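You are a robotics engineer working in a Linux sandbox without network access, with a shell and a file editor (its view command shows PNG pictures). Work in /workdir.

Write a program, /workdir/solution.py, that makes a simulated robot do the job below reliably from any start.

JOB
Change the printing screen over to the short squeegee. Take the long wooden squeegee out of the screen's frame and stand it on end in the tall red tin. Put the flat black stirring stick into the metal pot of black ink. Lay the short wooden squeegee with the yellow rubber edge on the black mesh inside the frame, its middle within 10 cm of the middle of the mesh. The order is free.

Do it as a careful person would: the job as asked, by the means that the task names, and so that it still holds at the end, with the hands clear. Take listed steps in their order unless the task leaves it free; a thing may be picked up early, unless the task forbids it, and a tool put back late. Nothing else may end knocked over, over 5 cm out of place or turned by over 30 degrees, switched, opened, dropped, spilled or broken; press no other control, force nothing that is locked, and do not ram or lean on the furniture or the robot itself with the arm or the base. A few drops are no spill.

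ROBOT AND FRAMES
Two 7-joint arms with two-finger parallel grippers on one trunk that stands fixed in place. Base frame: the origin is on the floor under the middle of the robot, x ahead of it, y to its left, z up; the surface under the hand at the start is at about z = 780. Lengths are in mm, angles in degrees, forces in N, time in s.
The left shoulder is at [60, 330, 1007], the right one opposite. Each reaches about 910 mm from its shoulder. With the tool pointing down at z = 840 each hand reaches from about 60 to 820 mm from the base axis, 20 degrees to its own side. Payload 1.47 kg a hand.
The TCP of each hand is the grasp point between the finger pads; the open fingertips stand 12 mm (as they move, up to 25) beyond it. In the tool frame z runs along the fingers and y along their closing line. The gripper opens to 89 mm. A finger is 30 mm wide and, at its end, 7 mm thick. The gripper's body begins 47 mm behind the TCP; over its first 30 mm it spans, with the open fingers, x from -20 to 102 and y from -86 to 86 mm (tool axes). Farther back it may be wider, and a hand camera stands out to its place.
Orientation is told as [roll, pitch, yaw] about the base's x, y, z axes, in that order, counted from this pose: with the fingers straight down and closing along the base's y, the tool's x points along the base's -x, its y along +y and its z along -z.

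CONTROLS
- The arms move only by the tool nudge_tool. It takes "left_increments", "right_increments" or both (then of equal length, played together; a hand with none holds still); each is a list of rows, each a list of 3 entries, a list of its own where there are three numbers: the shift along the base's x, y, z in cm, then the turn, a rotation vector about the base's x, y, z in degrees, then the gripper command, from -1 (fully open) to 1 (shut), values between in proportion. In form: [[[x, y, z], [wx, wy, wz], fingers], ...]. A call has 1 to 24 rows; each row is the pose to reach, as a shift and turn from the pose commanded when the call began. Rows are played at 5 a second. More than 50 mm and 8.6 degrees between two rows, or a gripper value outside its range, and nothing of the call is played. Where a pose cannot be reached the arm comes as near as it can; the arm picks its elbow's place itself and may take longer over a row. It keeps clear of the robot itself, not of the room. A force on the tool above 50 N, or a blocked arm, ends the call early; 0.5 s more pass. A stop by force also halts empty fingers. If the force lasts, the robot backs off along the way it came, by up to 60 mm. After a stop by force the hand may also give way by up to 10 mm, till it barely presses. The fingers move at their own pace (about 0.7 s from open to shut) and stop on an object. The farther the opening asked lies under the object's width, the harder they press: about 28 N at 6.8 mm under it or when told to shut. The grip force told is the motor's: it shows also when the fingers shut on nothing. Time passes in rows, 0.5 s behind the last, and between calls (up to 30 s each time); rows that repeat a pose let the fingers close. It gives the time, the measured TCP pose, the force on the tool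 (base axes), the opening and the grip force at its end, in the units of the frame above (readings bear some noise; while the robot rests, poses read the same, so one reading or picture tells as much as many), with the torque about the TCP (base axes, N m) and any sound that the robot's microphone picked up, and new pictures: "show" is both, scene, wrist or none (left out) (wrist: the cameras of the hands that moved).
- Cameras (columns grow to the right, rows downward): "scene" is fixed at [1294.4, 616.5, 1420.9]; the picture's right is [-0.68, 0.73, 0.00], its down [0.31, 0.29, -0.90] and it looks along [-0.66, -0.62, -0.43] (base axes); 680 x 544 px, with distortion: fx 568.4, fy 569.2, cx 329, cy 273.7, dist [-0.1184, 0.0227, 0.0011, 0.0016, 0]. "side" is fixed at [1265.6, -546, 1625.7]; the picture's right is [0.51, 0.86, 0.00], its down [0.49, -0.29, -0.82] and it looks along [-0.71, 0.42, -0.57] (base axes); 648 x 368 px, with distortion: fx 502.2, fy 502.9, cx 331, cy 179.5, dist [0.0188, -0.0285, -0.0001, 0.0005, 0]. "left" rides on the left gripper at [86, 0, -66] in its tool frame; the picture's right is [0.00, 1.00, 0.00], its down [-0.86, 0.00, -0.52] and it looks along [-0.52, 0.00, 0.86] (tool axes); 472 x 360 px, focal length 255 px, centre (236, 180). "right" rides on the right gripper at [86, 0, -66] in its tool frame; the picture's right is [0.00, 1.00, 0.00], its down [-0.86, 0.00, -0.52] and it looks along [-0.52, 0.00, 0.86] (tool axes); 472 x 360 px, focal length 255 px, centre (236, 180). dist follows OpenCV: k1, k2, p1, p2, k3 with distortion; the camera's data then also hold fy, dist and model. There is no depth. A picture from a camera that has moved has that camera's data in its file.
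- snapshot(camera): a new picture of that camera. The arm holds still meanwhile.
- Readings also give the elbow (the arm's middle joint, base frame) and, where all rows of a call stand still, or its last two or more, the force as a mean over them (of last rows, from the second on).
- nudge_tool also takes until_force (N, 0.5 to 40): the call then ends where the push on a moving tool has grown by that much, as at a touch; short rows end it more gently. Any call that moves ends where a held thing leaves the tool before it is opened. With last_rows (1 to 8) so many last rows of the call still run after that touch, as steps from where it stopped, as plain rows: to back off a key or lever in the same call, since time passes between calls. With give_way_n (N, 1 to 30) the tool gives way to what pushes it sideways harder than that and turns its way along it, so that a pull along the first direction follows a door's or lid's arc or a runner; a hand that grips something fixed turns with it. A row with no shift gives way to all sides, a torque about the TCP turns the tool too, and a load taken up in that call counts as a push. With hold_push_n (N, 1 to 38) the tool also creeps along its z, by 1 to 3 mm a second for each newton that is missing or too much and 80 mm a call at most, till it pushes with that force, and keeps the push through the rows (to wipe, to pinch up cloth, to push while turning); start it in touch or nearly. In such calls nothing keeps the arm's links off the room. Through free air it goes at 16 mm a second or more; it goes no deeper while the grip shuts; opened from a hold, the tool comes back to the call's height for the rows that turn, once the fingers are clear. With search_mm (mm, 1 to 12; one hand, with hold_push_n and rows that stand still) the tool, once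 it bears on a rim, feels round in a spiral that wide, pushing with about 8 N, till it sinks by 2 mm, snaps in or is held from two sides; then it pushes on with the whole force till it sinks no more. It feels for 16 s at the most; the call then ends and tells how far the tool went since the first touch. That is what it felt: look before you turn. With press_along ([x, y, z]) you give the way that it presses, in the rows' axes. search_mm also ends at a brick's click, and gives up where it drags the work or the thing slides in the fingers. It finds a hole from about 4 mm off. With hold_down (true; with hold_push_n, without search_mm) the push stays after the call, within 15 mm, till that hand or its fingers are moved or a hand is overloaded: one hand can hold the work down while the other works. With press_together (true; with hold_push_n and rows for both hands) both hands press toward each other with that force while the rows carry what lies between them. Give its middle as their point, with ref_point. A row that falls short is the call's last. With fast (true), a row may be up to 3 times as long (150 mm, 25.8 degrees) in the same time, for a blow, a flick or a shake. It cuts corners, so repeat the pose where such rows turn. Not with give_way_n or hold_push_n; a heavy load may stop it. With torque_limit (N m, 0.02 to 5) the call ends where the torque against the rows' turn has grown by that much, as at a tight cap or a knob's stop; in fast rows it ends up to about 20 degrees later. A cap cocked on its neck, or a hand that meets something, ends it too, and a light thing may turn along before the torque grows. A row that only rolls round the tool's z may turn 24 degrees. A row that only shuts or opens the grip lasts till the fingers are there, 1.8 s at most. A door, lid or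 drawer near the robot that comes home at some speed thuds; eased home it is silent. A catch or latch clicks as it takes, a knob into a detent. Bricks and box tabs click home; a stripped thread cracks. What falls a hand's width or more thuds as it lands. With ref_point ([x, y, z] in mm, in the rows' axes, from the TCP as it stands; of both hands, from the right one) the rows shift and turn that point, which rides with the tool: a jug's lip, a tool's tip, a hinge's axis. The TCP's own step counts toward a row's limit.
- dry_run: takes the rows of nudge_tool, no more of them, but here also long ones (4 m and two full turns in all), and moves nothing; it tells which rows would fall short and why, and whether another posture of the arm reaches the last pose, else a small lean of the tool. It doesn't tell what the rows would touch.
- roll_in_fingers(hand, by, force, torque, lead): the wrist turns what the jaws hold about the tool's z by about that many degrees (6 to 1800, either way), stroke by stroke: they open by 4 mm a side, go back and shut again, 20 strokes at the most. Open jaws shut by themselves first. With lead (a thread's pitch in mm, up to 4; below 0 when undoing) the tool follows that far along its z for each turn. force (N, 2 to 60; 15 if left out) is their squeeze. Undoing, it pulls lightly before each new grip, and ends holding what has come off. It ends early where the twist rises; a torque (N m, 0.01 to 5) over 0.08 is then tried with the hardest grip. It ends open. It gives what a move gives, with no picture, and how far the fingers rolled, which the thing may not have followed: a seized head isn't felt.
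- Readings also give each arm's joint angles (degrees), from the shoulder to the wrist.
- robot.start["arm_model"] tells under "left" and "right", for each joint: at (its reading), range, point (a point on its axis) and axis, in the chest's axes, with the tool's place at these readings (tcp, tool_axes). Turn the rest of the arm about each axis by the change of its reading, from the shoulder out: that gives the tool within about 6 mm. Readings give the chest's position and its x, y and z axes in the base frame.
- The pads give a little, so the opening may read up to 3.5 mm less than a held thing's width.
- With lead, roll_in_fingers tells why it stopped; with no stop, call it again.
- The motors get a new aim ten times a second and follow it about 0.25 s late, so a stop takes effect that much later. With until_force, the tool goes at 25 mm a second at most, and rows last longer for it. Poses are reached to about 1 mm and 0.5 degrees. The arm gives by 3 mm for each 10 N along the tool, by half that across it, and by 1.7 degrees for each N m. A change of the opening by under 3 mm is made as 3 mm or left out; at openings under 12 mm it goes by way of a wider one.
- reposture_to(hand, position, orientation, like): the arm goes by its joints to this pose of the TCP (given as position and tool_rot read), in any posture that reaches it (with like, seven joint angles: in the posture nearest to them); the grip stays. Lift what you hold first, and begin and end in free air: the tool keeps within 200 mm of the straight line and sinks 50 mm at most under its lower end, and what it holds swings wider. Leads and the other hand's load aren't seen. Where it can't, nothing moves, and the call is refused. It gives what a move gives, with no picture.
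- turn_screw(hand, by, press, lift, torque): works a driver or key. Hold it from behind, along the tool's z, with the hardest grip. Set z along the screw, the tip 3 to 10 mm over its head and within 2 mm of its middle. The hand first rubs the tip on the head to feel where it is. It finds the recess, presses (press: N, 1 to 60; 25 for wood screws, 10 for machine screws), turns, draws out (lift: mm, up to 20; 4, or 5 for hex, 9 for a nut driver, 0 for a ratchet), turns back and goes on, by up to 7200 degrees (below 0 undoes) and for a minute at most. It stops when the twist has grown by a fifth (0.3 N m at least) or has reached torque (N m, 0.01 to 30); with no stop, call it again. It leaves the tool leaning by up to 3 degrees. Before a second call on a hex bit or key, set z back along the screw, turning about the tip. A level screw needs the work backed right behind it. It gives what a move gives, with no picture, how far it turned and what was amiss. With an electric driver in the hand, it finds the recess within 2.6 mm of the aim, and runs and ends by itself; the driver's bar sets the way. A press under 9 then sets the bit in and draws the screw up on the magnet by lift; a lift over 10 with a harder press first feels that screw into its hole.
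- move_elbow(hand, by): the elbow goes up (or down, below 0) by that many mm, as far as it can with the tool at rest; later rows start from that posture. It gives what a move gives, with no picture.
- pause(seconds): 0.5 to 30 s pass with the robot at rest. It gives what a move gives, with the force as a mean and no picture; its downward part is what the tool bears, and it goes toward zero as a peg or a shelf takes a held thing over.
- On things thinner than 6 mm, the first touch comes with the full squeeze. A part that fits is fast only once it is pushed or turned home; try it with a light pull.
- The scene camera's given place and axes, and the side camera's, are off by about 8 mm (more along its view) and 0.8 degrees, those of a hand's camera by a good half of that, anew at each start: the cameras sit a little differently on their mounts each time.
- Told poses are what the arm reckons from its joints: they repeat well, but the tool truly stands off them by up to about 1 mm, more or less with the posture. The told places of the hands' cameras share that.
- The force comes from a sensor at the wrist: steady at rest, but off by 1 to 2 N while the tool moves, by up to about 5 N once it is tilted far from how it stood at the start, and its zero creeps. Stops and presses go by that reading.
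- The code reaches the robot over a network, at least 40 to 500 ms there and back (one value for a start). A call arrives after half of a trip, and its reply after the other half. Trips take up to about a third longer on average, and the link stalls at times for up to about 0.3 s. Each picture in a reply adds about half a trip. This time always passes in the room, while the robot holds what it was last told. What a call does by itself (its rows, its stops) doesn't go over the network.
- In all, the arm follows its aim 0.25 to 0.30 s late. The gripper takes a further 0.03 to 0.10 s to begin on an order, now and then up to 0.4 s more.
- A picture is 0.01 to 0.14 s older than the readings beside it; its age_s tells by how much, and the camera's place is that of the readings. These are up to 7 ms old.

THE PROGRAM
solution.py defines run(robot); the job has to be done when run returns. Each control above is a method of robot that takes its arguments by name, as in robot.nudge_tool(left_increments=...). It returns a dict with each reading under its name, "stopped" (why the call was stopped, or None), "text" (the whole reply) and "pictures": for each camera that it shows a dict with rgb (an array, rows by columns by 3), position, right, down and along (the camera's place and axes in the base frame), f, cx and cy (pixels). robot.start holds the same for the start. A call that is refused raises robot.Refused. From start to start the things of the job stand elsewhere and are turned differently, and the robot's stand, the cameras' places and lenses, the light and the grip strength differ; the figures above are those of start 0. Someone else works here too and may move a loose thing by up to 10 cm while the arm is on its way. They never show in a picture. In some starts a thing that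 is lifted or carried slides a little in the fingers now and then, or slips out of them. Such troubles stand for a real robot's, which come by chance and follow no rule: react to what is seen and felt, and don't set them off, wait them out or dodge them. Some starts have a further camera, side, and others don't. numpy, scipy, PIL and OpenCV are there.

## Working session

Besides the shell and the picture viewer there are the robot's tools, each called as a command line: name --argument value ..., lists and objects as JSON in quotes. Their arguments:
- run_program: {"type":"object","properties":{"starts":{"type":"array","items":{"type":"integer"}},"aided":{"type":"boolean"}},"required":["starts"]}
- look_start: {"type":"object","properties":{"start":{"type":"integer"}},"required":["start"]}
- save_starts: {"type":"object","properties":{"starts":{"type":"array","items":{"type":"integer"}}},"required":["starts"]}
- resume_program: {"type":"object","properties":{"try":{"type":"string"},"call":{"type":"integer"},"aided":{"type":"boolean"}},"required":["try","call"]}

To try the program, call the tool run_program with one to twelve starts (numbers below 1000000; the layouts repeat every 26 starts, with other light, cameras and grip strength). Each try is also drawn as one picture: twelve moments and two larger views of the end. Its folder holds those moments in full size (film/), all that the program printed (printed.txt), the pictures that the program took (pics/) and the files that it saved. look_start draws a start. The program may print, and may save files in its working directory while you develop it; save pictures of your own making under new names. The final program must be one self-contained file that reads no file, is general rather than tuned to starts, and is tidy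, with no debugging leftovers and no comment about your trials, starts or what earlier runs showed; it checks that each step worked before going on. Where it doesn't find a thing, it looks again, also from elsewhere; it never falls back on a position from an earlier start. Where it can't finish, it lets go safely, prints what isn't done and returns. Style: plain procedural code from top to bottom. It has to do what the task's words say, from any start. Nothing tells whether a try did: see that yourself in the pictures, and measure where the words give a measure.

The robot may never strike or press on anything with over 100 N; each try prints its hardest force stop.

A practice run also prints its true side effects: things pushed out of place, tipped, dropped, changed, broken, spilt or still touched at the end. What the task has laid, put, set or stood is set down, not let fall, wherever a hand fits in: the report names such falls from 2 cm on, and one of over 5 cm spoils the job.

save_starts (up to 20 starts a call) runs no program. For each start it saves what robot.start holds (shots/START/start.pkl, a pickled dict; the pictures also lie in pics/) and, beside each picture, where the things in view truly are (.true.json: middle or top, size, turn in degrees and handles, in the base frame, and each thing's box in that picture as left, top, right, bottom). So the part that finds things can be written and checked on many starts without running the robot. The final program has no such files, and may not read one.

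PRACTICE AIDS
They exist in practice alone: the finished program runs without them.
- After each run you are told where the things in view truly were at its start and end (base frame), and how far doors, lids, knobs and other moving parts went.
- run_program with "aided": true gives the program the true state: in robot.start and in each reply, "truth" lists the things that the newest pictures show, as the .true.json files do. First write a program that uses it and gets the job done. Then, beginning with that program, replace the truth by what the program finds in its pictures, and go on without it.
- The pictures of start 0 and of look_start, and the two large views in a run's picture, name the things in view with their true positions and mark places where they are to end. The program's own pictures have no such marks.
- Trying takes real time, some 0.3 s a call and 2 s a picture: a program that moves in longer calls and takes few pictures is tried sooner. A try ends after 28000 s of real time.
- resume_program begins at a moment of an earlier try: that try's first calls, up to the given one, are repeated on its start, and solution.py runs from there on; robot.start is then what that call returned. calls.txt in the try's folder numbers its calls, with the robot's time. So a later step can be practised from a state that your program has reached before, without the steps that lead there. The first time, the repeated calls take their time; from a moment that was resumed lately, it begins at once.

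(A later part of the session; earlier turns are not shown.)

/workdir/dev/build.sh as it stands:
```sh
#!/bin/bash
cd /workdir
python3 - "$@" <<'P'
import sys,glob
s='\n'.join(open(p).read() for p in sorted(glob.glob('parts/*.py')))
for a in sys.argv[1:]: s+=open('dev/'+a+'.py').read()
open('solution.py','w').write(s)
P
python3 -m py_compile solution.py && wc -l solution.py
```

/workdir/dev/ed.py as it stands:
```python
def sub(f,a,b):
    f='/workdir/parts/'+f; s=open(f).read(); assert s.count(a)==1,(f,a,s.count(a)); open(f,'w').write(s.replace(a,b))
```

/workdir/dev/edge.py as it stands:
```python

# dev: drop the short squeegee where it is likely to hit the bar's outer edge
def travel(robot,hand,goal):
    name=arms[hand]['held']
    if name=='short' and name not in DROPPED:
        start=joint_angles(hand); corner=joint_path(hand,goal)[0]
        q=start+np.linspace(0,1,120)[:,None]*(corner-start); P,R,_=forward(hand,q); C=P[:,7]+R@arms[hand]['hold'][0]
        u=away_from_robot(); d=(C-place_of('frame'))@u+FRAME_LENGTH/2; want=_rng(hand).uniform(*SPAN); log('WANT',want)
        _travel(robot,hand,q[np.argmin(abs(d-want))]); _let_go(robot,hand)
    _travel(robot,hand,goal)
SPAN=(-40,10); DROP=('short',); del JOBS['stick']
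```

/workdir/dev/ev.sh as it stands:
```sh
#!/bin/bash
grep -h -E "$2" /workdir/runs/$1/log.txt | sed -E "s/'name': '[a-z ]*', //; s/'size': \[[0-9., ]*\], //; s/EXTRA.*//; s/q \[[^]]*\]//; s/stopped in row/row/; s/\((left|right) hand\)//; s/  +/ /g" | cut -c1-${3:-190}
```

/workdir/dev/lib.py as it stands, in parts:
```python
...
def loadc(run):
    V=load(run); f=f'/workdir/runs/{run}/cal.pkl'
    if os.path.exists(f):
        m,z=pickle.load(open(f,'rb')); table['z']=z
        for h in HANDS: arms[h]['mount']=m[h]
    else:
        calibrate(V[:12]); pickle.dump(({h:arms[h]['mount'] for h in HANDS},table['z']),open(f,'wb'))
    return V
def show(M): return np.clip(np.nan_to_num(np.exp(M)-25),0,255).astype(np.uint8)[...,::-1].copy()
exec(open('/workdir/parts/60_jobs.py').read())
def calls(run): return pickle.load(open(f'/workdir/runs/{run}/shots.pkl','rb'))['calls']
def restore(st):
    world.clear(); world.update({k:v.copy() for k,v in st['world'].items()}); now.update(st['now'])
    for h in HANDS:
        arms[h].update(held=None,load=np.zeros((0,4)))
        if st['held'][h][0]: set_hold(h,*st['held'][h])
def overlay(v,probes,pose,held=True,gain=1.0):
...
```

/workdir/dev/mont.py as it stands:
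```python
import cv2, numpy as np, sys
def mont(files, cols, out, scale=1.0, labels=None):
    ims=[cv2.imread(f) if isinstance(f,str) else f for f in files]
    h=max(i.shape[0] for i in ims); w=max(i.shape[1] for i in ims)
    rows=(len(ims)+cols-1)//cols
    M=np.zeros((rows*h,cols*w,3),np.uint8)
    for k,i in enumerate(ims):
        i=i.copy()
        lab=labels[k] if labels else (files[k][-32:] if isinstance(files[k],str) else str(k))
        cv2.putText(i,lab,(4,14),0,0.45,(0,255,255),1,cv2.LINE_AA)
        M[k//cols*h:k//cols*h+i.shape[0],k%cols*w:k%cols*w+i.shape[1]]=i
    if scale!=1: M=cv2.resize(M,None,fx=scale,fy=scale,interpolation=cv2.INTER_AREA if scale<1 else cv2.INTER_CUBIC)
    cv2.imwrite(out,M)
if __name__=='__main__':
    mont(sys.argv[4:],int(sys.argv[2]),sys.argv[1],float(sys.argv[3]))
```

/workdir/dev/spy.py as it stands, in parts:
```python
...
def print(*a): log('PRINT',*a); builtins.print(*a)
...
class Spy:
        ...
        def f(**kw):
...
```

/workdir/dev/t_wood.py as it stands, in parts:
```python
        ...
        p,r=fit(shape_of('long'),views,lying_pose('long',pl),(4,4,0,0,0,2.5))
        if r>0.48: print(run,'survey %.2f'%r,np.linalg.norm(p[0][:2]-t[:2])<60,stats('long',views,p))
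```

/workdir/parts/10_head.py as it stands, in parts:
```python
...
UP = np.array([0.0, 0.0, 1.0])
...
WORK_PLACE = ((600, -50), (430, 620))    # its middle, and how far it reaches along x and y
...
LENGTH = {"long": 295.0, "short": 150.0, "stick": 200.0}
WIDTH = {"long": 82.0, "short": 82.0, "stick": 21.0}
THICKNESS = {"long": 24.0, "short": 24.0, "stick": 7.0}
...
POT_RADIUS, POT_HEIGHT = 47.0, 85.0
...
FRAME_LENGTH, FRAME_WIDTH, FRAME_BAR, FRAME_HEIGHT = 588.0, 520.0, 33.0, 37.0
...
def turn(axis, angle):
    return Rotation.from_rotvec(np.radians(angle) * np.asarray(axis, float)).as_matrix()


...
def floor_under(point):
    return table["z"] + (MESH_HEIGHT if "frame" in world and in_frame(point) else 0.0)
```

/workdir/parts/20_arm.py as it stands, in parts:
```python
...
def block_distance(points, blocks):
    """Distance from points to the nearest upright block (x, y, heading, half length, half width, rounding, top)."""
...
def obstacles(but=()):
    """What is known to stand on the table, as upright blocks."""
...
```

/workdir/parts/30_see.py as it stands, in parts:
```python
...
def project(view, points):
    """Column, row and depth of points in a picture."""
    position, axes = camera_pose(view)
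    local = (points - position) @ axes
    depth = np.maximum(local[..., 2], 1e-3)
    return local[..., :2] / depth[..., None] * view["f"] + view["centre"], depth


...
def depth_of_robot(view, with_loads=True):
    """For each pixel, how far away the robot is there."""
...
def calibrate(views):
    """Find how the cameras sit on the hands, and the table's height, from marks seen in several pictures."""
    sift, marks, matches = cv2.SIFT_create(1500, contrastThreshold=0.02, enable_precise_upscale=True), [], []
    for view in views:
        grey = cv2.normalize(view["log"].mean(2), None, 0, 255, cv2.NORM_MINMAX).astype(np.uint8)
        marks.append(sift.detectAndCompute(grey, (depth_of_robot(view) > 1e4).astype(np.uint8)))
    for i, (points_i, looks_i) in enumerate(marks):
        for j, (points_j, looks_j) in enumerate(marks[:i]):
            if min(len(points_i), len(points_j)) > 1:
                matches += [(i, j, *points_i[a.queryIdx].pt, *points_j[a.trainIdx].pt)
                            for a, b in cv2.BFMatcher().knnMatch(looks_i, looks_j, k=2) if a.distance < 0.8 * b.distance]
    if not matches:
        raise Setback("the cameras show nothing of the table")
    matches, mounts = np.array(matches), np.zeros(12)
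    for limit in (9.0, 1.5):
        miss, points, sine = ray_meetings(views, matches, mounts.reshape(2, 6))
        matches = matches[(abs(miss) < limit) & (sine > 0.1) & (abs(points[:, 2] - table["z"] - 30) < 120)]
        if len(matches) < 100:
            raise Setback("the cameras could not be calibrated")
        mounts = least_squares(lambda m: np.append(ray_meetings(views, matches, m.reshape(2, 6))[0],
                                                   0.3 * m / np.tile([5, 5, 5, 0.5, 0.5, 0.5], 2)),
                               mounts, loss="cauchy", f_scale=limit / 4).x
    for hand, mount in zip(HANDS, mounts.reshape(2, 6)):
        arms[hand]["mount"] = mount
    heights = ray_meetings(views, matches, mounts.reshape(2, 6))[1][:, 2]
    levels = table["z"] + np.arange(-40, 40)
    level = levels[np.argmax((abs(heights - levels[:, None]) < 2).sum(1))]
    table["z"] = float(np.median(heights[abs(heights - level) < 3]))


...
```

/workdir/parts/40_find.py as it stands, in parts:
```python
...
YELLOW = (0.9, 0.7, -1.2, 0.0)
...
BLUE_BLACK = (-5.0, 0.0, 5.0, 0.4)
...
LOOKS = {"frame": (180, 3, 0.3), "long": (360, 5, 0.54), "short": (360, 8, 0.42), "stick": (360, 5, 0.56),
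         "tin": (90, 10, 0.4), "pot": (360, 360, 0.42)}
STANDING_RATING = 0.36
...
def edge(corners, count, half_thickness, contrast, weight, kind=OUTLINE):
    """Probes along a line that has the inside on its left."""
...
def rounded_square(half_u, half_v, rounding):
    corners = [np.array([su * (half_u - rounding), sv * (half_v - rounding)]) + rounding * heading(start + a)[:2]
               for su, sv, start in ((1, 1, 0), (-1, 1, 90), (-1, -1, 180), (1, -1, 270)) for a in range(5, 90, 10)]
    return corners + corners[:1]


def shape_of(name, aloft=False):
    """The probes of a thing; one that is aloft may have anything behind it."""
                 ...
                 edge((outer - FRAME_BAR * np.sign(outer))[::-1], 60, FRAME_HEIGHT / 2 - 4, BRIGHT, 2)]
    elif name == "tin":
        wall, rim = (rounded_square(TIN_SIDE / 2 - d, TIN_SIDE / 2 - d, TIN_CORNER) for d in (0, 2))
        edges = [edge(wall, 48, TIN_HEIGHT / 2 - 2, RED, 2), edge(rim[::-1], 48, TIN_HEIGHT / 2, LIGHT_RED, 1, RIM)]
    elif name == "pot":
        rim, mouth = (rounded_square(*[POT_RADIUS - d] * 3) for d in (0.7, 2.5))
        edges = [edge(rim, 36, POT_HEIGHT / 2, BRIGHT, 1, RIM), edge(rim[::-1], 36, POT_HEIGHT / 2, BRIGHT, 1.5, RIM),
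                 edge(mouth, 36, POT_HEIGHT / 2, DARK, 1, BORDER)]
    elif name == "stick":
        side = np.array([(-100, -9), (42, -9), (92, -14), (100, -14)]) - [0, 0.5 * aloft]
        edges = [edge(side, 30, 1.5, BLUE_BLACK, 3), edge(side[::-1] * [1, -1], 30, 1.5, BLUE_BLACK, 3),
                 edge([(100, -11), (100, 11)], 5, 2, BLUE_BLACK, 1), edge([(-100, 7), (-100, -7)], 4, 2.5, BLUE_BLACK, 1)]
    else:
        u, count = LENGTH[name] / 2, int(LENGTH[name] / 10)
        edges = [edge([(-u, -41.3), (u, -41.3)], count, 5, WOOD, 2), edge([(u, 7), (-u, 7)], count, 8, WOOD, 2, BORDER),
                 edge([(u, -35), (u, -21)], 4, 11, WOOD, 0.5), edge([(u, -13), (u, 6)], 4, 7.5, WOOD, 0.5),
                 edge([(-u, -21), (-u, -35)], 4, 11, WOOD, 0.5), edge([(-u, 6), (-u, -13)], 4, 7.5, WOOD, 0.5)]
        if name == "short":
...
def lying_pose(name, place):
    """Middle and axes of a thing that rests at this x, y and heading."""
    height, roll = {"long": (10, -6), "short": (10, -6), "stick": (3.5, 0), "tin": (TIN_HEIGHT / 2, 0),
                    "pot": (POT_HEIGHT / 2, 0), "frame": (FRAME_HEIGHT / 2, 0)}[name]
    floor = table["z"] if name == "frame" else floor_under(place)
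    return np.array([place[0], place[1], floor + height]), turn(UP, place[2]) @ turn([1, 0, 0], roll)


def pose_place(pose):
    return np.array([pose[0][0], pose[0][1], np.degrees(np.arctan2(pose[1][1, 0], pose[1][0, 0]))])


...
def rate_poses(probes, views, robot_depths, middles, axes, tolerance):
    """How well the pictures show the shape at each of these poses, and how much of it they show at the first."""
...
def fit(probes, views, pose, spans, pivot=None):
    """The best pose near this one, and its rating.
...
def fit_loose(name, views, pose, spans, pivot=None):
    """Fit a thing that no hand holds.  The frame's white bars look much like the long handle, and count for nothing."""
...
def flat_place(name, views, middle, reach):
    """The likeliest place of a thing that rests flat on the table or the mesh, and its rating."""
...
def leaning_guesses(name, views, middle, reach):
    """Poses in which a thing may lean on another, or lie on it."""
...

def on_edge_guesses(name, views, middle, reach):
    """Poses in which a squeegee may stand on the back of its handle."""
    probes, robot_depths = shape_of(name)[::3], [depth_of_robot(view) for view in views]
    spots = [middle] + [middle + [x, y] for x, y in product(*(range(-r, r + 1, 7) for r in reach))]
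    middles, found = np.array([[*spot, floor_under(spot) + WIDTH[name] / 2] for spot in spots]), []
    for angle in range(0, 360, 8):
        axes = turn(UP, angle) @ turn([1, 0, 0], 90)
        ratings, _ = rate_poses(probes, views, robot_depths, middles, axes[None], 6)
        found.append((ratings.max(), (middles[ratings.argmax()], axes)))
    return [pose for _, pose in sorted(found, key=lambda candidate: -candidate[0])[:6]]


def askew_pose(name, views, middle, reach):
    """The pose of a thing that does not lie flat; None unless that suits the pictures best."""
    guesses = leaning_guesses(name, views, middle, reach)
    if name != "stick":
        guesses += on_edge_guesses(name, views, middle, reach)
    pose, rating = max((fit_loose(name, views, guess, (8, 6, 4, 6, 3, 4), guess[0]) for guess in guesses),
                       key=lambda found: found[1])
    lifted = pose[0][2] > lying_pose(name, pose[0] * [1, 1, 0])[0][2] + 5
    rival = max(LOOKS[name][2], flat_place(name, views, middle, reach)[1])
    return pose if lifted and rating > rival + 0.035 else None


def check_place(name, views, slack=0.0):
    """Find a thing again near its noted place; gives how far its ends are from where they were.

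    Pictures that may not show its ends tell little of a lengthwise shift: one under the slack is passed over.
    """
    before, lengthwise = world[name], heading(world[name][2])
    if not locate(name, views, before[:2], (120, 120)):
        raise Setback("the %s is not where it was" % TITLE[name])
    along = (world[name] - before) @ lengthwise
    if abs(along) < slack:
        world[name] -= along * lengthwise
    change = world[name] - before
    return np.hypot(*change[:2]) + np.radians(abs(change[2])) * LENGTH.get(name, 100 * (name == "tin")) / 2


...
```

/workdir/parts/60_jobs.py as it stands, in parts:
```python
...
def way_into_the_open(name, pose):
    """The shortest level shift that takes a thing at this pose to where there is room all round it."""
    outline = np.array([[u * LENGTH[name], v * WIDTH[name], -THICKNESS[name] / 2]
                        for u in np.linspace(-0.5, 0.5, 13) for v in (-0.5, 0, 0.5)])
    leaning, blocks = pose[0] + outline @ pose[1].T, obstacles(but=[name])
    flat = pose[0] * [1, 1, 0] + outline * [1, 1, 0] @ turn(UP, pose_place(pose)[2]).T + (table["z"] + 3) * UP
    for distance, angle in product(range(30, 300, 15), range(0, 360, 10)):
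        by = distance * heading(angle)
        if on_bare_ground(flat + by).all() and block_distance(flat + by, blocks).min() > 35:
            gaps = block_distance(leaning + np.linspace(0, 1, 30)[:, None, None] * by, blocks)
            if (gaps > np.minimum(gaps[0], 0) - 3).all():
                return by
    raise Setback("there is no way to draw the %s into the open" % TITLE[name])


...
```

```bash
cd /workdir && cat > dev/t_edge2.py <<'P'
exec(open('/workdir/dev/lib.py').read())
V=loadc('020_start30')
c=[c for c in calls('020_start30') if c[0]=='askew'][1]; restore(c[4]); vs=[V[i] for i in c[2]]; t=c[4]['T']['short']
G=on_edge_guesses('short',vs,np.array(c[3][0]),(240,240))
for g in G:
    p,rt=fit(shape_of('short'),vs,g,(8,6,4,6,3,4),g[0]); print(g[0],pose_place(g)[2].round(),p[0],'%.2f'%rt)
best=None
for a in (t['yaw'],t['yaw']+180):
    g=(np.array(t['centre']),turn(UP,a)@turn([1,0,0],90)); p,rt=fit(shape_of('short'),vs,g,(2,2,2,2,1,1),g[0]); print('true',p[0],rt)
    if best is None or rt>best[1]: best=(p,rt)
ims=[]
for v in vs:
    px,_=project(v,best[0][0]); x,y=px.astype(int); x=np.clip(x,70,400); y=np.clip(y,60,300)
    print([round(float(q),2) for q in rate_poses(shape_of('short'),[v],[depth_of_robot(v)],best[0][0][None],best[0][1][None],2.0)[0]])
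    a=v['rgb'][...,::-1][y-60:y+60,x-70:x+70]; b=overlay(v,shape_of('short'),best[0],False)[y-60:y+60,x-70:x+70]
    ims.append(cv2.resize(np.vstack([a,b]),None,fx=2.2,fy=2.2))
cv2.imwrite('/workdir/dev/o.png',np.hstack(ims))
P
python3 dev/t_edge2.py
```

```text
[ 447.2 -110.5  820.6] 88.0 [ 444.9 -106.3  822.2] 0.43
[ 447.2 -110.5  820.6] -88.0 [ 444.9 -106.3  822.2] 0.43
[ 447.2 -103.5  820.6] -96.0 [ 445.  -106.2  822.2] 0.43
[ 538.2 -138.5  820.6] 80.0 [ 542.2 -142.6  816.9] 0.22
[ 517.2 -145.5  820.6] -80.0 [ 516.5 -144.3  815.5] 0.15
[587.2  15.5 826.6] 16.0 [584.8  15.2 829. ] 0.13
true [ 444.8 -106.4  822.4] 0.4267651511434097
true [ 444.9 -106.3  822.3] 0.4267528330699972
[0.47]
[0.33]
[0.48]
[0.31]
```

View /workdir/dev/o.png

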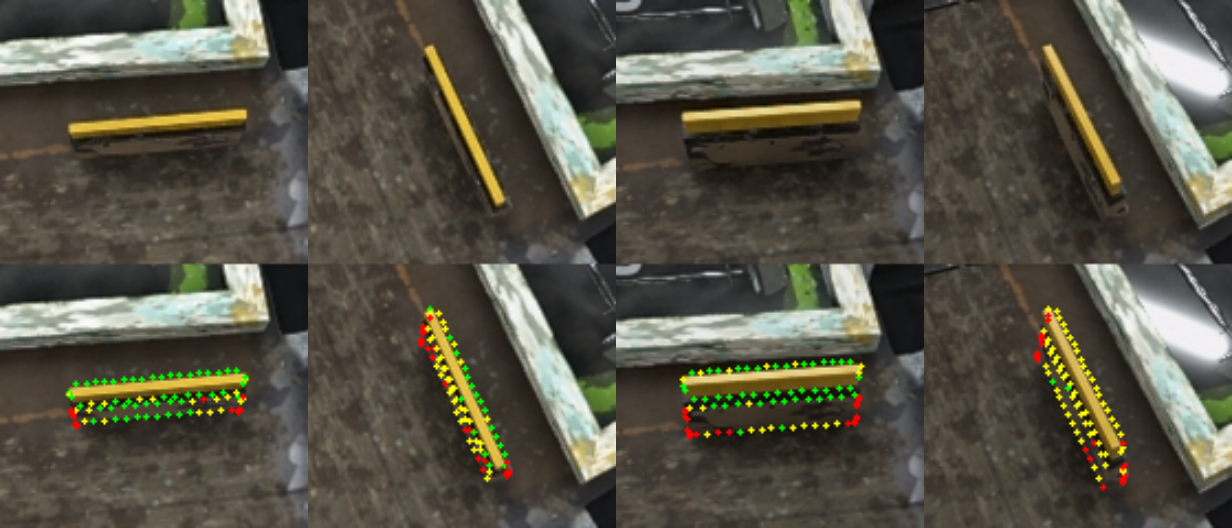

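```bash
cd /workdir && cat > dev/t_edge3.py <<'P'
exec(open('/workdir/dev/lib.py').read())
BL=edge(rounded_square(72,3.5,1),40,10,YELLOW,1)
for r in sorted(os.path.basename(p) for p in glob.glob('/workdir/runs/0[12][0389]_start*') if not '010_' in p):
    try: C=[c for c in calls(r) if c[0]=='askew' and c[1]=='short' and c[2]]
    except KeyError: continue
    if not C: continue
    V=loadc(r); msg=''
    for kind,who,idx,arg,st in C[:2]:
        restore(st); vs=[V[i] for i in idx]; t=st['T'][who]
        G=on_edge_guesses(who,vs,np.array(arg[0]),(240,240))
        p,rt=max((fit(shape_of(who),vs,g,(8,6,4,6,3,4),g[0]) for g in G),key=lambda f:f[1])
        rb=max(fit(BL,vs,(g[0]+31*UP,turn(UP,pose_place(g)[2])),(5,5,0,0,0,4))[1] for g in G)
        msg+=' | t%d edge %.2f blade %.2f flat %.2f e%.0f'%(t['tilt'],rt,rb,flat_place(who,vs,*arg)[1],np.linalg.norm(p[0]-t['centre']))
    print(r[1:],msg)
P
python3 dev/t_edge3.py
```

```text
18_start40  | t84 edge 0.23 blade 0.08 flat 0.55 e146
18_start42  | t180 edge 0.17 blade 0.06 flat 0.30 e113 | t180 edge 0.17 blade 0.05 flat 0.32 e97
18_start43  | t84 edge 0.26 blade 0.24 flat 0.44 e45
19_start30  | t84 edge 0.32 blade 0.36 flat 0.59 e43
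19_start42  | t79 edge 0.39 blade 0.45 flat 0.46 e15 | t79 edge 0.36 blade 0.38 flat 0.40 e15
19_start46  | t84 edge 0.22 blade 0.08 flat 0.43 e109 | t84 edge 0.22 blade 0.08 flat 0.50 e106
20_start30  | t180 edge 0.44 blade 0.61 flat 0.30 e5 | t180 edge 0.43 blade 0.56 flat 0.30 e2
20_start42  | t84 edge 0.27 blade 0.23 flat 0.56 e34 | t84 edge 0.33 blade 0.27 flat 0.57 e39
20_start46  | t86 edge 0.53 blade 0.58 flat 0.29 e128 | t84 edge 0.32 blade 0.26 flat 0.68 e44
```

```bash
cd /workdir && dev/ev.sh 020_start46 "LEANING|DROPPED|MOVED|PRINT" 200 | head -8; cat > dev/t_edge4.py <<'P'
exec(open('/workdir/dev/lib.py').read())
_s,_l=shape_of,lying_pose
def shape_of(n,aloft=False): return edge(rounded_square(72,3.5,1),48,8,YELLOW,1) if n=='blade' else _s(n,aloft)
def lying_pose(n,p): return (np.array([p[0],p[1],floor_under(p)+75]),turn(UP,p[2])) if n=='blade' else _l(n,p)
LOOKS['blade']=(180,4,.45)
for r in sorted(os.path.basename(p) for p in glob.glob('/workdir/runs/0[12][0389]_start*') if not '010_' in p):
    try: C=[c for c in calls(r) if c[0]=='askew' and c[1]=='short' and c[2]]
    except KeyError: continue
    if not C: continue
    V=loadc(r); msg=''
    for kind,who,idx,arg,st in C[:2]:
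        restore(st); vs=[V[i] for i in idx]; t=st['T'][who]
        p,rb=flat_place('blade',vs,*arg)
        msg+=' | t%d blade %.2f flat %.2f e%.0f'%(t['tilt'],rb,flat_place(who,vs,*arg)[1],np.linalg.norm(p[:2]-t['centre'][:2]))
    p,rb=flat_place('blade',V[:12],*WORK_PLACE)
    print(r[1:],msg,'survey %.2f'%rb)
P
python3 dev/t_edge4.py
```

```text
DROPPED short {'centre': [484.0, -120.0, 945.0], 'yaw': -101.0, 'tilt': 86, 'foot_top_z': [925.0, 964.0]}
PRINT Setback: dropped on purpose.
PRINT The short squeegee is no longer in the hand.
LEANING short [27, 28] [ 464.6 -102.6 819.4] [ 2.2 82.4] best 0.53 flat 0.29 true [484.0, -120.0, 945.0] 86
115 235.2 nudge r [ 434. -111.8 867.6] [ 0. 0. -150.] Fz -0.2 w 0.0 |short [ 405. -122. 790.] y-75.0 t84 [774.0, 806.0] MOVED
PRINT Setback: the short squeegee did not lie flat.
LEANING short [29, 30] None None best 0.68 flat 0.68 true [405.0, -122.0, 790.0] 84
PRINT All three things are in their places.
18_start40  | t84 blade 0.28 flat 0.55 e17 survey 0.21
18_start42  | t180 blade 0.50 flat 0.30 e2 | t180 blade 0.61 flat 0.32 e2 survey 0.21
18_start43  | t84 blade 0.23 flat 0.44 e14 survey 0.34
19_start30  | t84 blade 0.33 flat 0.59 e8 survey 0.39
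19_start42  | t79 blade 0.40 flat 0.46 e14 | t79 blade 0.33 flat 0.40 e19 survey 0.21
19_start46  | t84 blade 0.17 flat 0.43 e11 | t84 blade 0.22 flat 0.50 e14 survey 0.20
20_start30  | t180 blade 0.59 flat 0.30 e2 | t180 blade 0.53 flat 0.30 e1 survey 0.39
20_start42  | t84 blade 0.23 flat 0.56 e25 | t84 blade 0.25 flat 0.57 e37 survey 0.22
20_start46  | t86 blade 0.53 flat 0.29 e22 | t84 blade 0.24 flat 0.68 e43 survey 0.20
```

```bash
cd /workdir && python3 - <<'P'
exec(open('/workdir/dev/ed.py').read())
s=open('/workdir/parts/40_find.py').read()
a=s.index('def on_edge_guesses'); b=s.index('def check_place')
s=s[:a]+'''def askew_pose(name, views, middle, reach):
    """The pose of a thing that leans, or stands on its handle's back; None unless that suits the pictures best."""
    finds = [fit_loose(name, views, guess, (8, 6, 4, 6, 3, 4), guess[0])
             for guess in leaning_guesses(name, views, middle, reach)]
    if name == "short":
        place, rating = flat_place("raised blade", views, middle, reach)
        centre = np.array([*place[:2], floor_under(place) + WIDTH[name] / 2])
        finds.append(((centre, turn(UP, place[2]) @ turn([1, 0, 0], 90)), rating))
    pose, rating = max(finds, key=lambda find: find[1])
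    lifted = pose[0][2] > lying_pose(name, pose[0] * [1, 1, 0])[0][2] + 5
    rival = max(LOOKS[name][2], flat_place(name, views, middle, reach)[1])
    return pose if lifted and rating > rival + 0.035 else None


'''+s[b:]
open('/workdir/parts/40_find.py','w').write(s)
sub('40_find.py','''"tin": (90, 10, 0.4), "pot": (360, 360, 0.42)}''','''"tin": (90, 10, 0.4), "pot": (360, 360, 0.42), "raised blade": (180, 4, 0.42)}''')
sub('40_find.py','''    elif name == "stick":
        side =''','''    elif name == "raised blade":
        edges = [edge(rounded_square(72, 3.5, 1), 48, 8, YELLOW, 1)]
    elif name == "stick":
        side =''')
sub('40_find.py','''"pot": (POT_HEIGHT / 2, 0), "frame": (FRAME_HEIGHT / 2, 0)}[name]''','''"pot": (POT_HEIGHT / 2, 0), "frame": (FRAME_HEIGHT / 2, 0), "raised blade": (75, 0)}[name]''')
P
cat > dev/t_ask2.py <<'P'
exec(open('/workdir/dev/lib.py').read())
for r in sorted(os.path.basename(p) for g in sys.argv[1].split(',') for p in glob.glob('/workdir/runs/'+g)):
    try: C=[c for c in calls(r) if c[0]=='askew' and c[1]=='short' and c[2]]
    except KeyError: continue
    if not C: continue
    V=loadc(r); msg=''
    for kind,who,idx,arg,st in C[:2]:
        restore(st); vs=[V[i] for i in idx]; t=st['T'][who]
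        p=askew_pose(who,vs,*arg)
        msg+=' | t%d %s'%(t['tilt'],p and 'e%.0f roll %.0f'%(np.linalg.norm(p[0]-t['centre']),np.degrees(np.arcsin(p[1][2,1]))))
    print(r[1:],msg)
P
python3 dev/t_ask2.py '018*,019*,020*'; sed -i 's/SEED=0/SEED=1/' dev/drop.py; sed -i 's/^SPAN=(-40,10)/SPAN=(-35,45)/' dev/edge.py; dev/build.sh spy drop edge
```

```text
18_start40  | t84 None
18_start42  | t180 e2 roll 90 | t180 e2 roll 90
18_start43  | t84 None
19_start30  | t84 None
19_start42  | t79 e2 roll -7 | t79 e2 roll -8
19_start46  | t84 None | t84 None
20_start30  | t180 e2 roll 90 | t180 e1 roll 90
20_start42  | t84 None | t84 None
20_start46  | t86 e125 roll 90 | t84 None
1522 solution.py
```

run_program --starts '[30,3,10,19,21,23]' --aided true

```text
start 30: the program ran to its end; ended at 235 s after 140 calls; force stops 0; side effects: none; picture: runs/021_start30/film.png
truly, at the start (base frame, mm): long squeegee middle [634.0, 48.0, 796.0], turned -90.0 degrees; red tool tin middle [335.0, -418.0, 865.0], turned -140.0 degrees; black ink stirrer middle [380.0, 135.0, 783.0], turned -9.0 degrees; black ink pot middle [430.0, 289.0, 823.0], turned -105.0 degrees; short squeegee middle [374.0, -95.0, 790.0], turned -90.0 degrees; screen mesh top [810.0, 48.0, 786.0], turned -90.0 degrees
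truly, at the end (base frame, mm): long squeegee middle [333.0, -416.0, 931.0], turned -90.0 degrees; red tool tin middle [335.0, -418.0, 865.0], turned -140.0 degrees; black ink stirrer middle [380.0, 135.0, 783.0], turned -9.0 degrees; black ink pot middle [430.0, 289.0, 823.0], turned -105.0 degrees; short squeegee middle [773.0, 63.0, 796.0], turned -29.0 degrees; screen mesh top [810.0, 48.0, 786.0], turned -90.0 degrees
truly, parts that move: printing screen turns from 0 (shut) to 100 (open) degrees: -0 at the start, -0 to -0 on the way, -0 at the end; middle wing screw turns from 0 (shut) to 180 (open) degrees: 0 at the start, 0 to 0 on the way, 0 at the end; left wing screw turns from 0 (shut) to 180 (open) degrees: 0 at the start, 0 to 0 on the way, 0 at the end; right wing screw turns from 0 (shut) to 180 (open) degrees: 0 at the start, 0 to 0 on the way, 0 at the end
Setback: dropped on purpose.
The short squeegee is no longer in the hand.
All three things are in their places.

start 3: the program ran to its end; ended at 417 s after 216 calls; force stops 0; side effects: none; picture: runs/021_start3/film.png
truly, at the start (base frame, mm): long squeegee middle [584.0, 48.0, 796.0], turned -90.0 degrees; red tool tin middle [362.0, -310.0, 865.0], turned -169.0 degrees; black ink stirrer middle [412.0, -51.0, 783.0], turned -89.0 degrees; black ink pot middle [410.0, 129.0, 823.0], turned -54.0 degrees; short squeegee middle [324.0, -95.0, 790.0], turned -90.0 degrees; screen mesh top [760.0, 48.0, 786.0], turned -90.0 degrees; black rag middle [534.0, -300.0, 789.0], its own corners [[465.0, -353.0, 780.0], [600.0, -358.0, 780.0], [606.0, -234.0, 780.0], [452.0, -236.0, 784.0]], 74% lying open
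truly, at the end (base frame, mm): long squeegee middle [359.0, -313.0, 931.0], turned -138.0 degrees; red tool tin middle [362.0, -310.0, 865.0], turned -169.0 degrees; black ink stirrer middle [412.0, -51.0, 783.0], turned -89.0 degrees; black ink pot middle [410.0, 129.0, 823.0], turned -54.0 degrees; short squeegee middle [762.0, 50.0, 796.0], turned -45.0 degrees; screen mesh top [760.0, 48.0, 786.0], turned -90.0 degrees
truly, parts that move: printing screen turns from 0 (shut) to 100 (open) degrees: -0 at the start, -0 to -0 on the way, -0 at the end; middle wing screw turns from 0 (shut) to 180 (open) degrees: 0 at the start, 0 to 0 on the way, 0 at the end; right wing screw turns from 0 (shut) to 180 (open) degrees: 0 at the start, 0 to 0 on the way, 0 at the end; left wing screw turns from 0 (shut) to 180 (open) degrees: 0 at the start, 0 to 0 on the way, 0 at the end
Setback: the short squeegee has slipped out of the hand.
The short squeegee is no longer in the hand.
Setback: there was no room to grasp the short squeegee.
Setback: dropped on purpose.
The short squeegee is no longer in the hand.
Setback: the short squeegee did not lie flat.
All three things are in their places.

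start 10: the program ran to its end; ended at 296 s after 168 calls; force stops 0; side effects: none; picture: runs/021_start10/film.png
truly, at the start (base frame, mm): long squeegee middle [684.0, -2.0, 796.0], turned -90.0 degrees; red tool tin middle [473.0, -436.0, 865.0], turned -141.0 degrees; black ink stirrer middle [320.0, 17.0, 783.0], turned -92.0 degrees; black ink pot middle [520.0, 258.0, 823.0], turned 151.0 degrees; short squeegee middle [424.0, -145.0, 790.0], turned -90.0 degrees; screen mesh top [860.0, -2.0, 786.0], turned -90.0 degrees
truly, at the end (base frame, mm): long squeegee middle [472.0, -435.0, 931.0], turned -123.0 degrees; red tool tin middle [473.0, -436.0, 865.0], turned -141.0 degrees; black ink stirrer middle [320.0, 17.0, 783.0], turned -92.0 degrees; black ink pot middle [520.0, 258.0, 823.0], turned 151.0 degrees; short squeegee middle [822.0, -17.0, 796.0], turned -149.0 degrees; screen mesh top [860.0, -2.0, 786.0], turned -90.0 degrees
truly, parts that move: printing screen turns from 0 (shut) to 100 (open) degrees: -0 at the start, -0 to -0 on the way, -0 at the end; middle wing screw turns from 0 (shut) to 180 (open) degrees: 0 at the start, 0 to 0 on the way, 0 at the end; left wing screw turns from 0 (shut) to 180 (open) degrees: 0 at the start, 0 to 0 on the way, 0 at the end; right wing screw turns from 0 (shut) to 180 (open) degrees: 0 at the start, 0 to 0 on the way, 0 at the end
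Setback: dropped on purpose.
The short squeegee is no longer in the hand.
Setback: the short squeegee did not lie flat.
All three things are in their places.

start 19: the program ran to its end; ended at 224 s after 137 calls; force stops 0; side effects: none; picture: runs/021_start19/film.png
truly, at the start (base frame, mm): long squeegee middle [634.0, 148.0, 796.0], turned -90.0 degrees; red tool tin middle [398.0, -422.0, 865.0], turned -96.0 degrees; black ink stirrer middle [312.0, 254.0, 783.0], turned 112.0 degrees; black ink pot middle [469.0, 260.0, 823.0], turned -36.0 degrees; short squeegee middle [374.0, 5.0, 790.0], turned -90.0 degrees; screen mesh top [810.0, 148.0, 786.0], turned -90.0 degrees
truly, at the end (base frame, mm): long squeegee middle [398.0, -424.0, 931.0], turned -84.0 degrees; red tool tin middle [398.0, -422.0, 865.0], turned -96.0 degrees; black ink stirrer middle [312.0, 254.0, 783.0], turned 112.0 degrees; black ink pot middle [469.0, 260.0, 823.0], turned -36.0 degrees; short squeegee middle [809.0, 149.0, 796.0], turned -30.0 degrees; screen mesh top [810.0, 148.0, 786.0], turned -90.0 degrees
truly, parts that move: printing screen turns from 0 (shut) to 100 (open) degrees: -0 at the start, -0 to -0 on the way, -0 at the end; middle wing screw turns from 0 (shut) to 180 (open) degrees: 0 at the start, 0 to 0 on the way, 0 at the end; left wing screw turns from 0 (shut) to 180 (open) degrees: 0 at the start, 0 to 0 on the way, 0 at the end; right wing screw turns from 0 (shut) to 180 (open) degrees: 0 at the start, 0 to 0 on the way, 0 at the end
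Setback: dropped on purpose.
The short squeegee is no longer in the hand.
All three things are in their places.

start 21: the program ran to its end; ended at 386 s after 225 calls; force stops 0; side effects: none; picture: runs/021_start21/film.png
truly, at the start (base frame, mm): long squeegee middle [634.0, 48.0, 796.0], turned -90.0 degrees; red tool tin middle [358.0, -469.0, 865.0], turned -106.0 degrees; black ink stirrer middle [295.0, 177.0, 783.0], turned -65.0 degrees; black ink pot middle [412.0, 159.0, 823.0], turned -180.0 degrees; short squeegee middle [374.0, -95.0, 790.0], turned -90.0 degrees; screen mesh top [810.0, 48.0, 786.0], turned -90.0 degrees
truly, at the end (base frame, mm): long squeegee middle [356.0, -471.0, 931.0], turned -86.0 degrees; red tool tin middle [358.0, -469.0, 865.0], turned -106.0 degrees; black ink stirrer middle [295.0, 177.0, 783.0], turned -65.0 degrees; black ink pot middle [412.0, 159.0, 823.0], turned -180.0 degrees; short squeegee middle [812.0, 51.0, 796.0], turned -30.0 degrees; screen mesh top [810.0, 48.0, 786.0], turned -90.0 degrees
truly, parts that move: printing screen turns from 0 (shut) to 100 (open) degrees: -0 at the start, -0 to -0 on the way, -0 at the end; middle wing screw turns from 0 (shut) to 180 (open) degrees: 0 at the start, 0 to 0 on the way, 0 at the end; left wing screw turns from 0 (shut) to 180 (open) degrees: 0 at the start, 0 to 0 on the way, 0 at the end; right wing screw turns from 0 (shut) to 180 (open) degrees: 0 at the start, 0 to 0 on the way, 0 at the end
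Setback: the short squeegee has slipped out of the hand.
The short squeegee is no longer in the hand.
Setback: the hand with the short squeegee was stopped.
The short squeegee is no longer in the hand.
Setback: dropped on purpose.
The short squeegee is no longer in the hand.
Setback: there is no way to draw the short squeegee into the open.
Setback: the short squeegee did not lie flat.
All three things are in their places.

start 23: the program ran to its end; ended at 249 s after 139 calls; force stops 0; side effects: none; picture: runs/021_start23/film.png
truly, at the start (base frame, mm): long squeegee middle [634.0, -2.0, 796.0], turned -90.0 degrees; red tool tin middle [411.0, -297.0, 865.0], turned 96.0 degrees; black ink stirrer middle [357.0, 103.0, 783.0], turned 160.0 degrees; black ink pot middle [449.0, 231.0, 823.0], turned 157.0 degrees; short squeegee middle [374.0, -145.0, 790.0], turned -90.0 degrees; screen mesh top [810.0, -2.0, 786.0], turned -90.0 degrees
truly, at the end (base frame, mm): long squeegee middle [411.0, -299.0, 931.0], turned -44.0 degrees; red tool tin middle [411.0, -297.0, 865.0], turned 96.0 degrees; black ink stirrer middle [357.0, 103.0, 783.0], turned 160.0 degrees; black ink pot middle [449.0, 231.0, 823.0], turned 157.0 degrees; short squeegee middle [746.0, 29.0, 796.0], turned -30.0 degrees; screen mesh top [810.0, -2.0, 786.0], turned -90.0 degrees
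truly, parts that move: printing screen turns from 0 (shut) to 100 (open) degrees: -0 at the start, -0 to -0 on the way, -0 at the end; middle wing screw turns from 0 (shut) to 180 (open) degrees: 0 at the start, 0 to 0 on the way, 0 at the end; left wing screw turns from 0 (shut) to 180 (open) degrees: 0 at the start, 0 to 0 on the way, 0 at the end; right wing screw turns from 0 (shut) to 180 (open) degrees: 0 at the start, 0 to 0 on the way, 0 at the end
Setback: dropped on purpose.
The short squeegee is no longer in the hand.
All three things are in their places.
```

```bash
cd /workdir && dev/ev.sh 021_start21 "LEANING|DROPPED|DRAG" 200 | tail -5; dev/ev.sh 021_start3 "LEANING|DROPPED|DRAG|GRASP short" 200; cat > dev/t_way.py <<'P'
exec(open('/workdir/dev/lib.py').read())
V=loadc('021_start21')
C=[c for c in calls('021_start21') if c[0]=='askew']
for kind,who,idx,arg,st in C[2:4]:
    restore(st); p=askew_pose(who,[V[i] for i in idx],*arg)
    outline = np.array([[u * LENGTH[who], v * WIDTH[who], -THICKNESS[who] / 2] for u in np.linspace(-0.5, 0.5, 5) for v in (-0.5, 0, 0.5)])
    P=p[0]+outline@p[1].T; print(np.column_stack([P,block_distance(P,obstacles([who]))]).round().T)
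P
python3 dev/t_way.py
```

```text
DROPPED short {'centre': [525.0, -82.0, 827.0], 'yaw': -70.0, 'tilt': 84, 'foot_top_z': [811.0, 843.0]}
LEANING short [35, 36] [526.5 -81.2 826.9] [-0.8 0.7] best 0.49 flat 0.35 true [525.0, -82.0, 827.0] 84
LEANING short [37, 38] [526.5 -81.4 827.5] [-0.3 0.8] best 0.49 flat 0.34 true [525.0, -82.0, 827.0] 84
DRAG short [-120. 0. 0.]
LEANING short [39, 40] None None best 0.47 flat 0.46 true [432.0, -82.0, 790.0] 84
GRASP short left [ 0. 0. 15. 5.]
LEANING short [26, 27] None None best 0.49 flat 0.48 true [353.0, -98.0, 790.0] 84
GRASP short None None
DRAG short [-34.5 28.9 0. ]
LEANING short [28, 29] None None best 0.54 flat 0.54 true [320.0, -69.0, 790.0] 84
GRASP short left [ 0. 0. 15. 5.]
DROPPED short {'centre': [479.0, -85.0, 827.0], 'yaw': -66.0, 'tilt': 84, 'foot_top_z': [811.0, 843.0]}
LEANING short [34, 35] [479.1 -84.4 829.1] [ 1. -0.9] best 0.52 flat 0.37 true [479.0, -85.0, 827.0] 84
DRAG short [141. 51.3 0. ]
LEANING short [36, 37] None None best 0.58 flat 0.57 true [598.0, -50.0, 796.0] 84
GRASP short left [ 0. 0. 30. 0.]
[[ 463.  501.  540.  475.  514.  553.  488.  527.  565.  501.  539.  578.  513.  552.  591.]
 [ -24.  -10.    3.  -60.  -46.  -32.  -95.  -81.  -67. -130. -116. -102. -165. -152. -138.]
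 [ 815.  816.  816.  815.  815.  816.  814.  815.  815.  814.  814.  815.  813.  814.  814.]
 [  43.    4.   -1.   30.   -2.   -2.   18.   -3.    5.    5.   -3.   17.   -5.   -4.   29.]]
[[ 463.  501.  540.  475.  514.  553.  488.  527.  565.  501.  539.  578.  513.  552.  591.]
 [ -24.  -11.    3.  -60.  -46.  -32.  -95.  -81.  -67. -130. -117. -103. -166. -152. -138.]
 [ 815.  816.  816.  815.  816.  816.  815.  815.  816.  815.  815.  816.  815.  815.  816.]
 [  43.    4.   -1.   30.   -2.   -2.   18.   -2.    5.    5.   -2.   17.   -3.   -3.   29.]]
```

```bash
cd /workdir && python3 - <<'P'
exec(open('/workdir/dev/ed.py').read())
sub('60_jobs.py','np.minimum(gaps[0], 0) - 3)','np.minimum(gaps[0], 0) - 6)')
P
awk 'length>120{print FILENAME":"FNR": "$0}' parts/*.py; python3 -m pyflakes --version 2>/dev/null
```

```text
parts/20_arm.py:140:     trunk = [(*arms[h]["points"][0][:2], 0, r, r, r, arms[h]["points"][0][2] + r) for h, r in ((hand, 75), (other, 105))]
parts/30_see.py:76:                             for a, b in cv2.BFMatcher().knnMatch(looks_i, looks_j, k=2) if a.distance < 0.8 * b.distance]
parts/40_find.py:64:                  edge([(100, -11), (100, 11)], 5, 2, BLUE_BLACK, 1), edge([(-100, 7), (-100, -7)], 4, 2.5, BLUE_BLACK, 1)]
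parts/60_jobs.py:56:     guesses = [pose_from(tool, pose_from((pads, turn([0, 1, 0], swing)), (hold[0] - pads, hold[1]))) for swing in swings]
```

```bash
cd /workdir && python3 - <<'P'
exec(open('/workdir/dev/ed.py').read())
sub('20_arm.py','''arms[h]["points"][0][2] + r) for h, r in ((hand, 75), (other, 105))]''','''arms[h]["points"][0][2] + r)
             for h, r in ((hand, 75), (other, 105))]''')
sub('30_see.py','''                matches += [(i, j, *points_i[a.queryIdx].pt, *points_j[a.trainIdx].pt)
                            for a, b in cv2.BFMatcher().knnMatch(looks_i, looks_j, k=2) if a.distance < 0.8 * b.distance]''','''                pairs = cv2.BFMatcher().knnMatch(looks_i, looks_j, k=2)
                matches += [(i, j, *points_i[a.queryIdx].pt, *points_j[a.trainIdx].pt)
                            for a, b in pairs if a.distance < 0.8 * b.distance]''')
sub('40_find.py','''5, 2, BLUE_BLACK, 1), edge([(-100, 7)''','''5, 2, BLUE_BLACK, 1),
                 edge([(-100, 7)''')
sub('60_jobs.py','''(hold[0] - pads, hold[1]))) for swing in swings]''','''(hold[0] - pads, hold[1])))
               for swing in swings]''')
P
dev/build.sh spy; rm -rf runs/00[3-9]_*; df -h /workdir | tail -1
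```

```text
1489 solution.py
/dev/vda        252G  5.0G   77G   7% /
```

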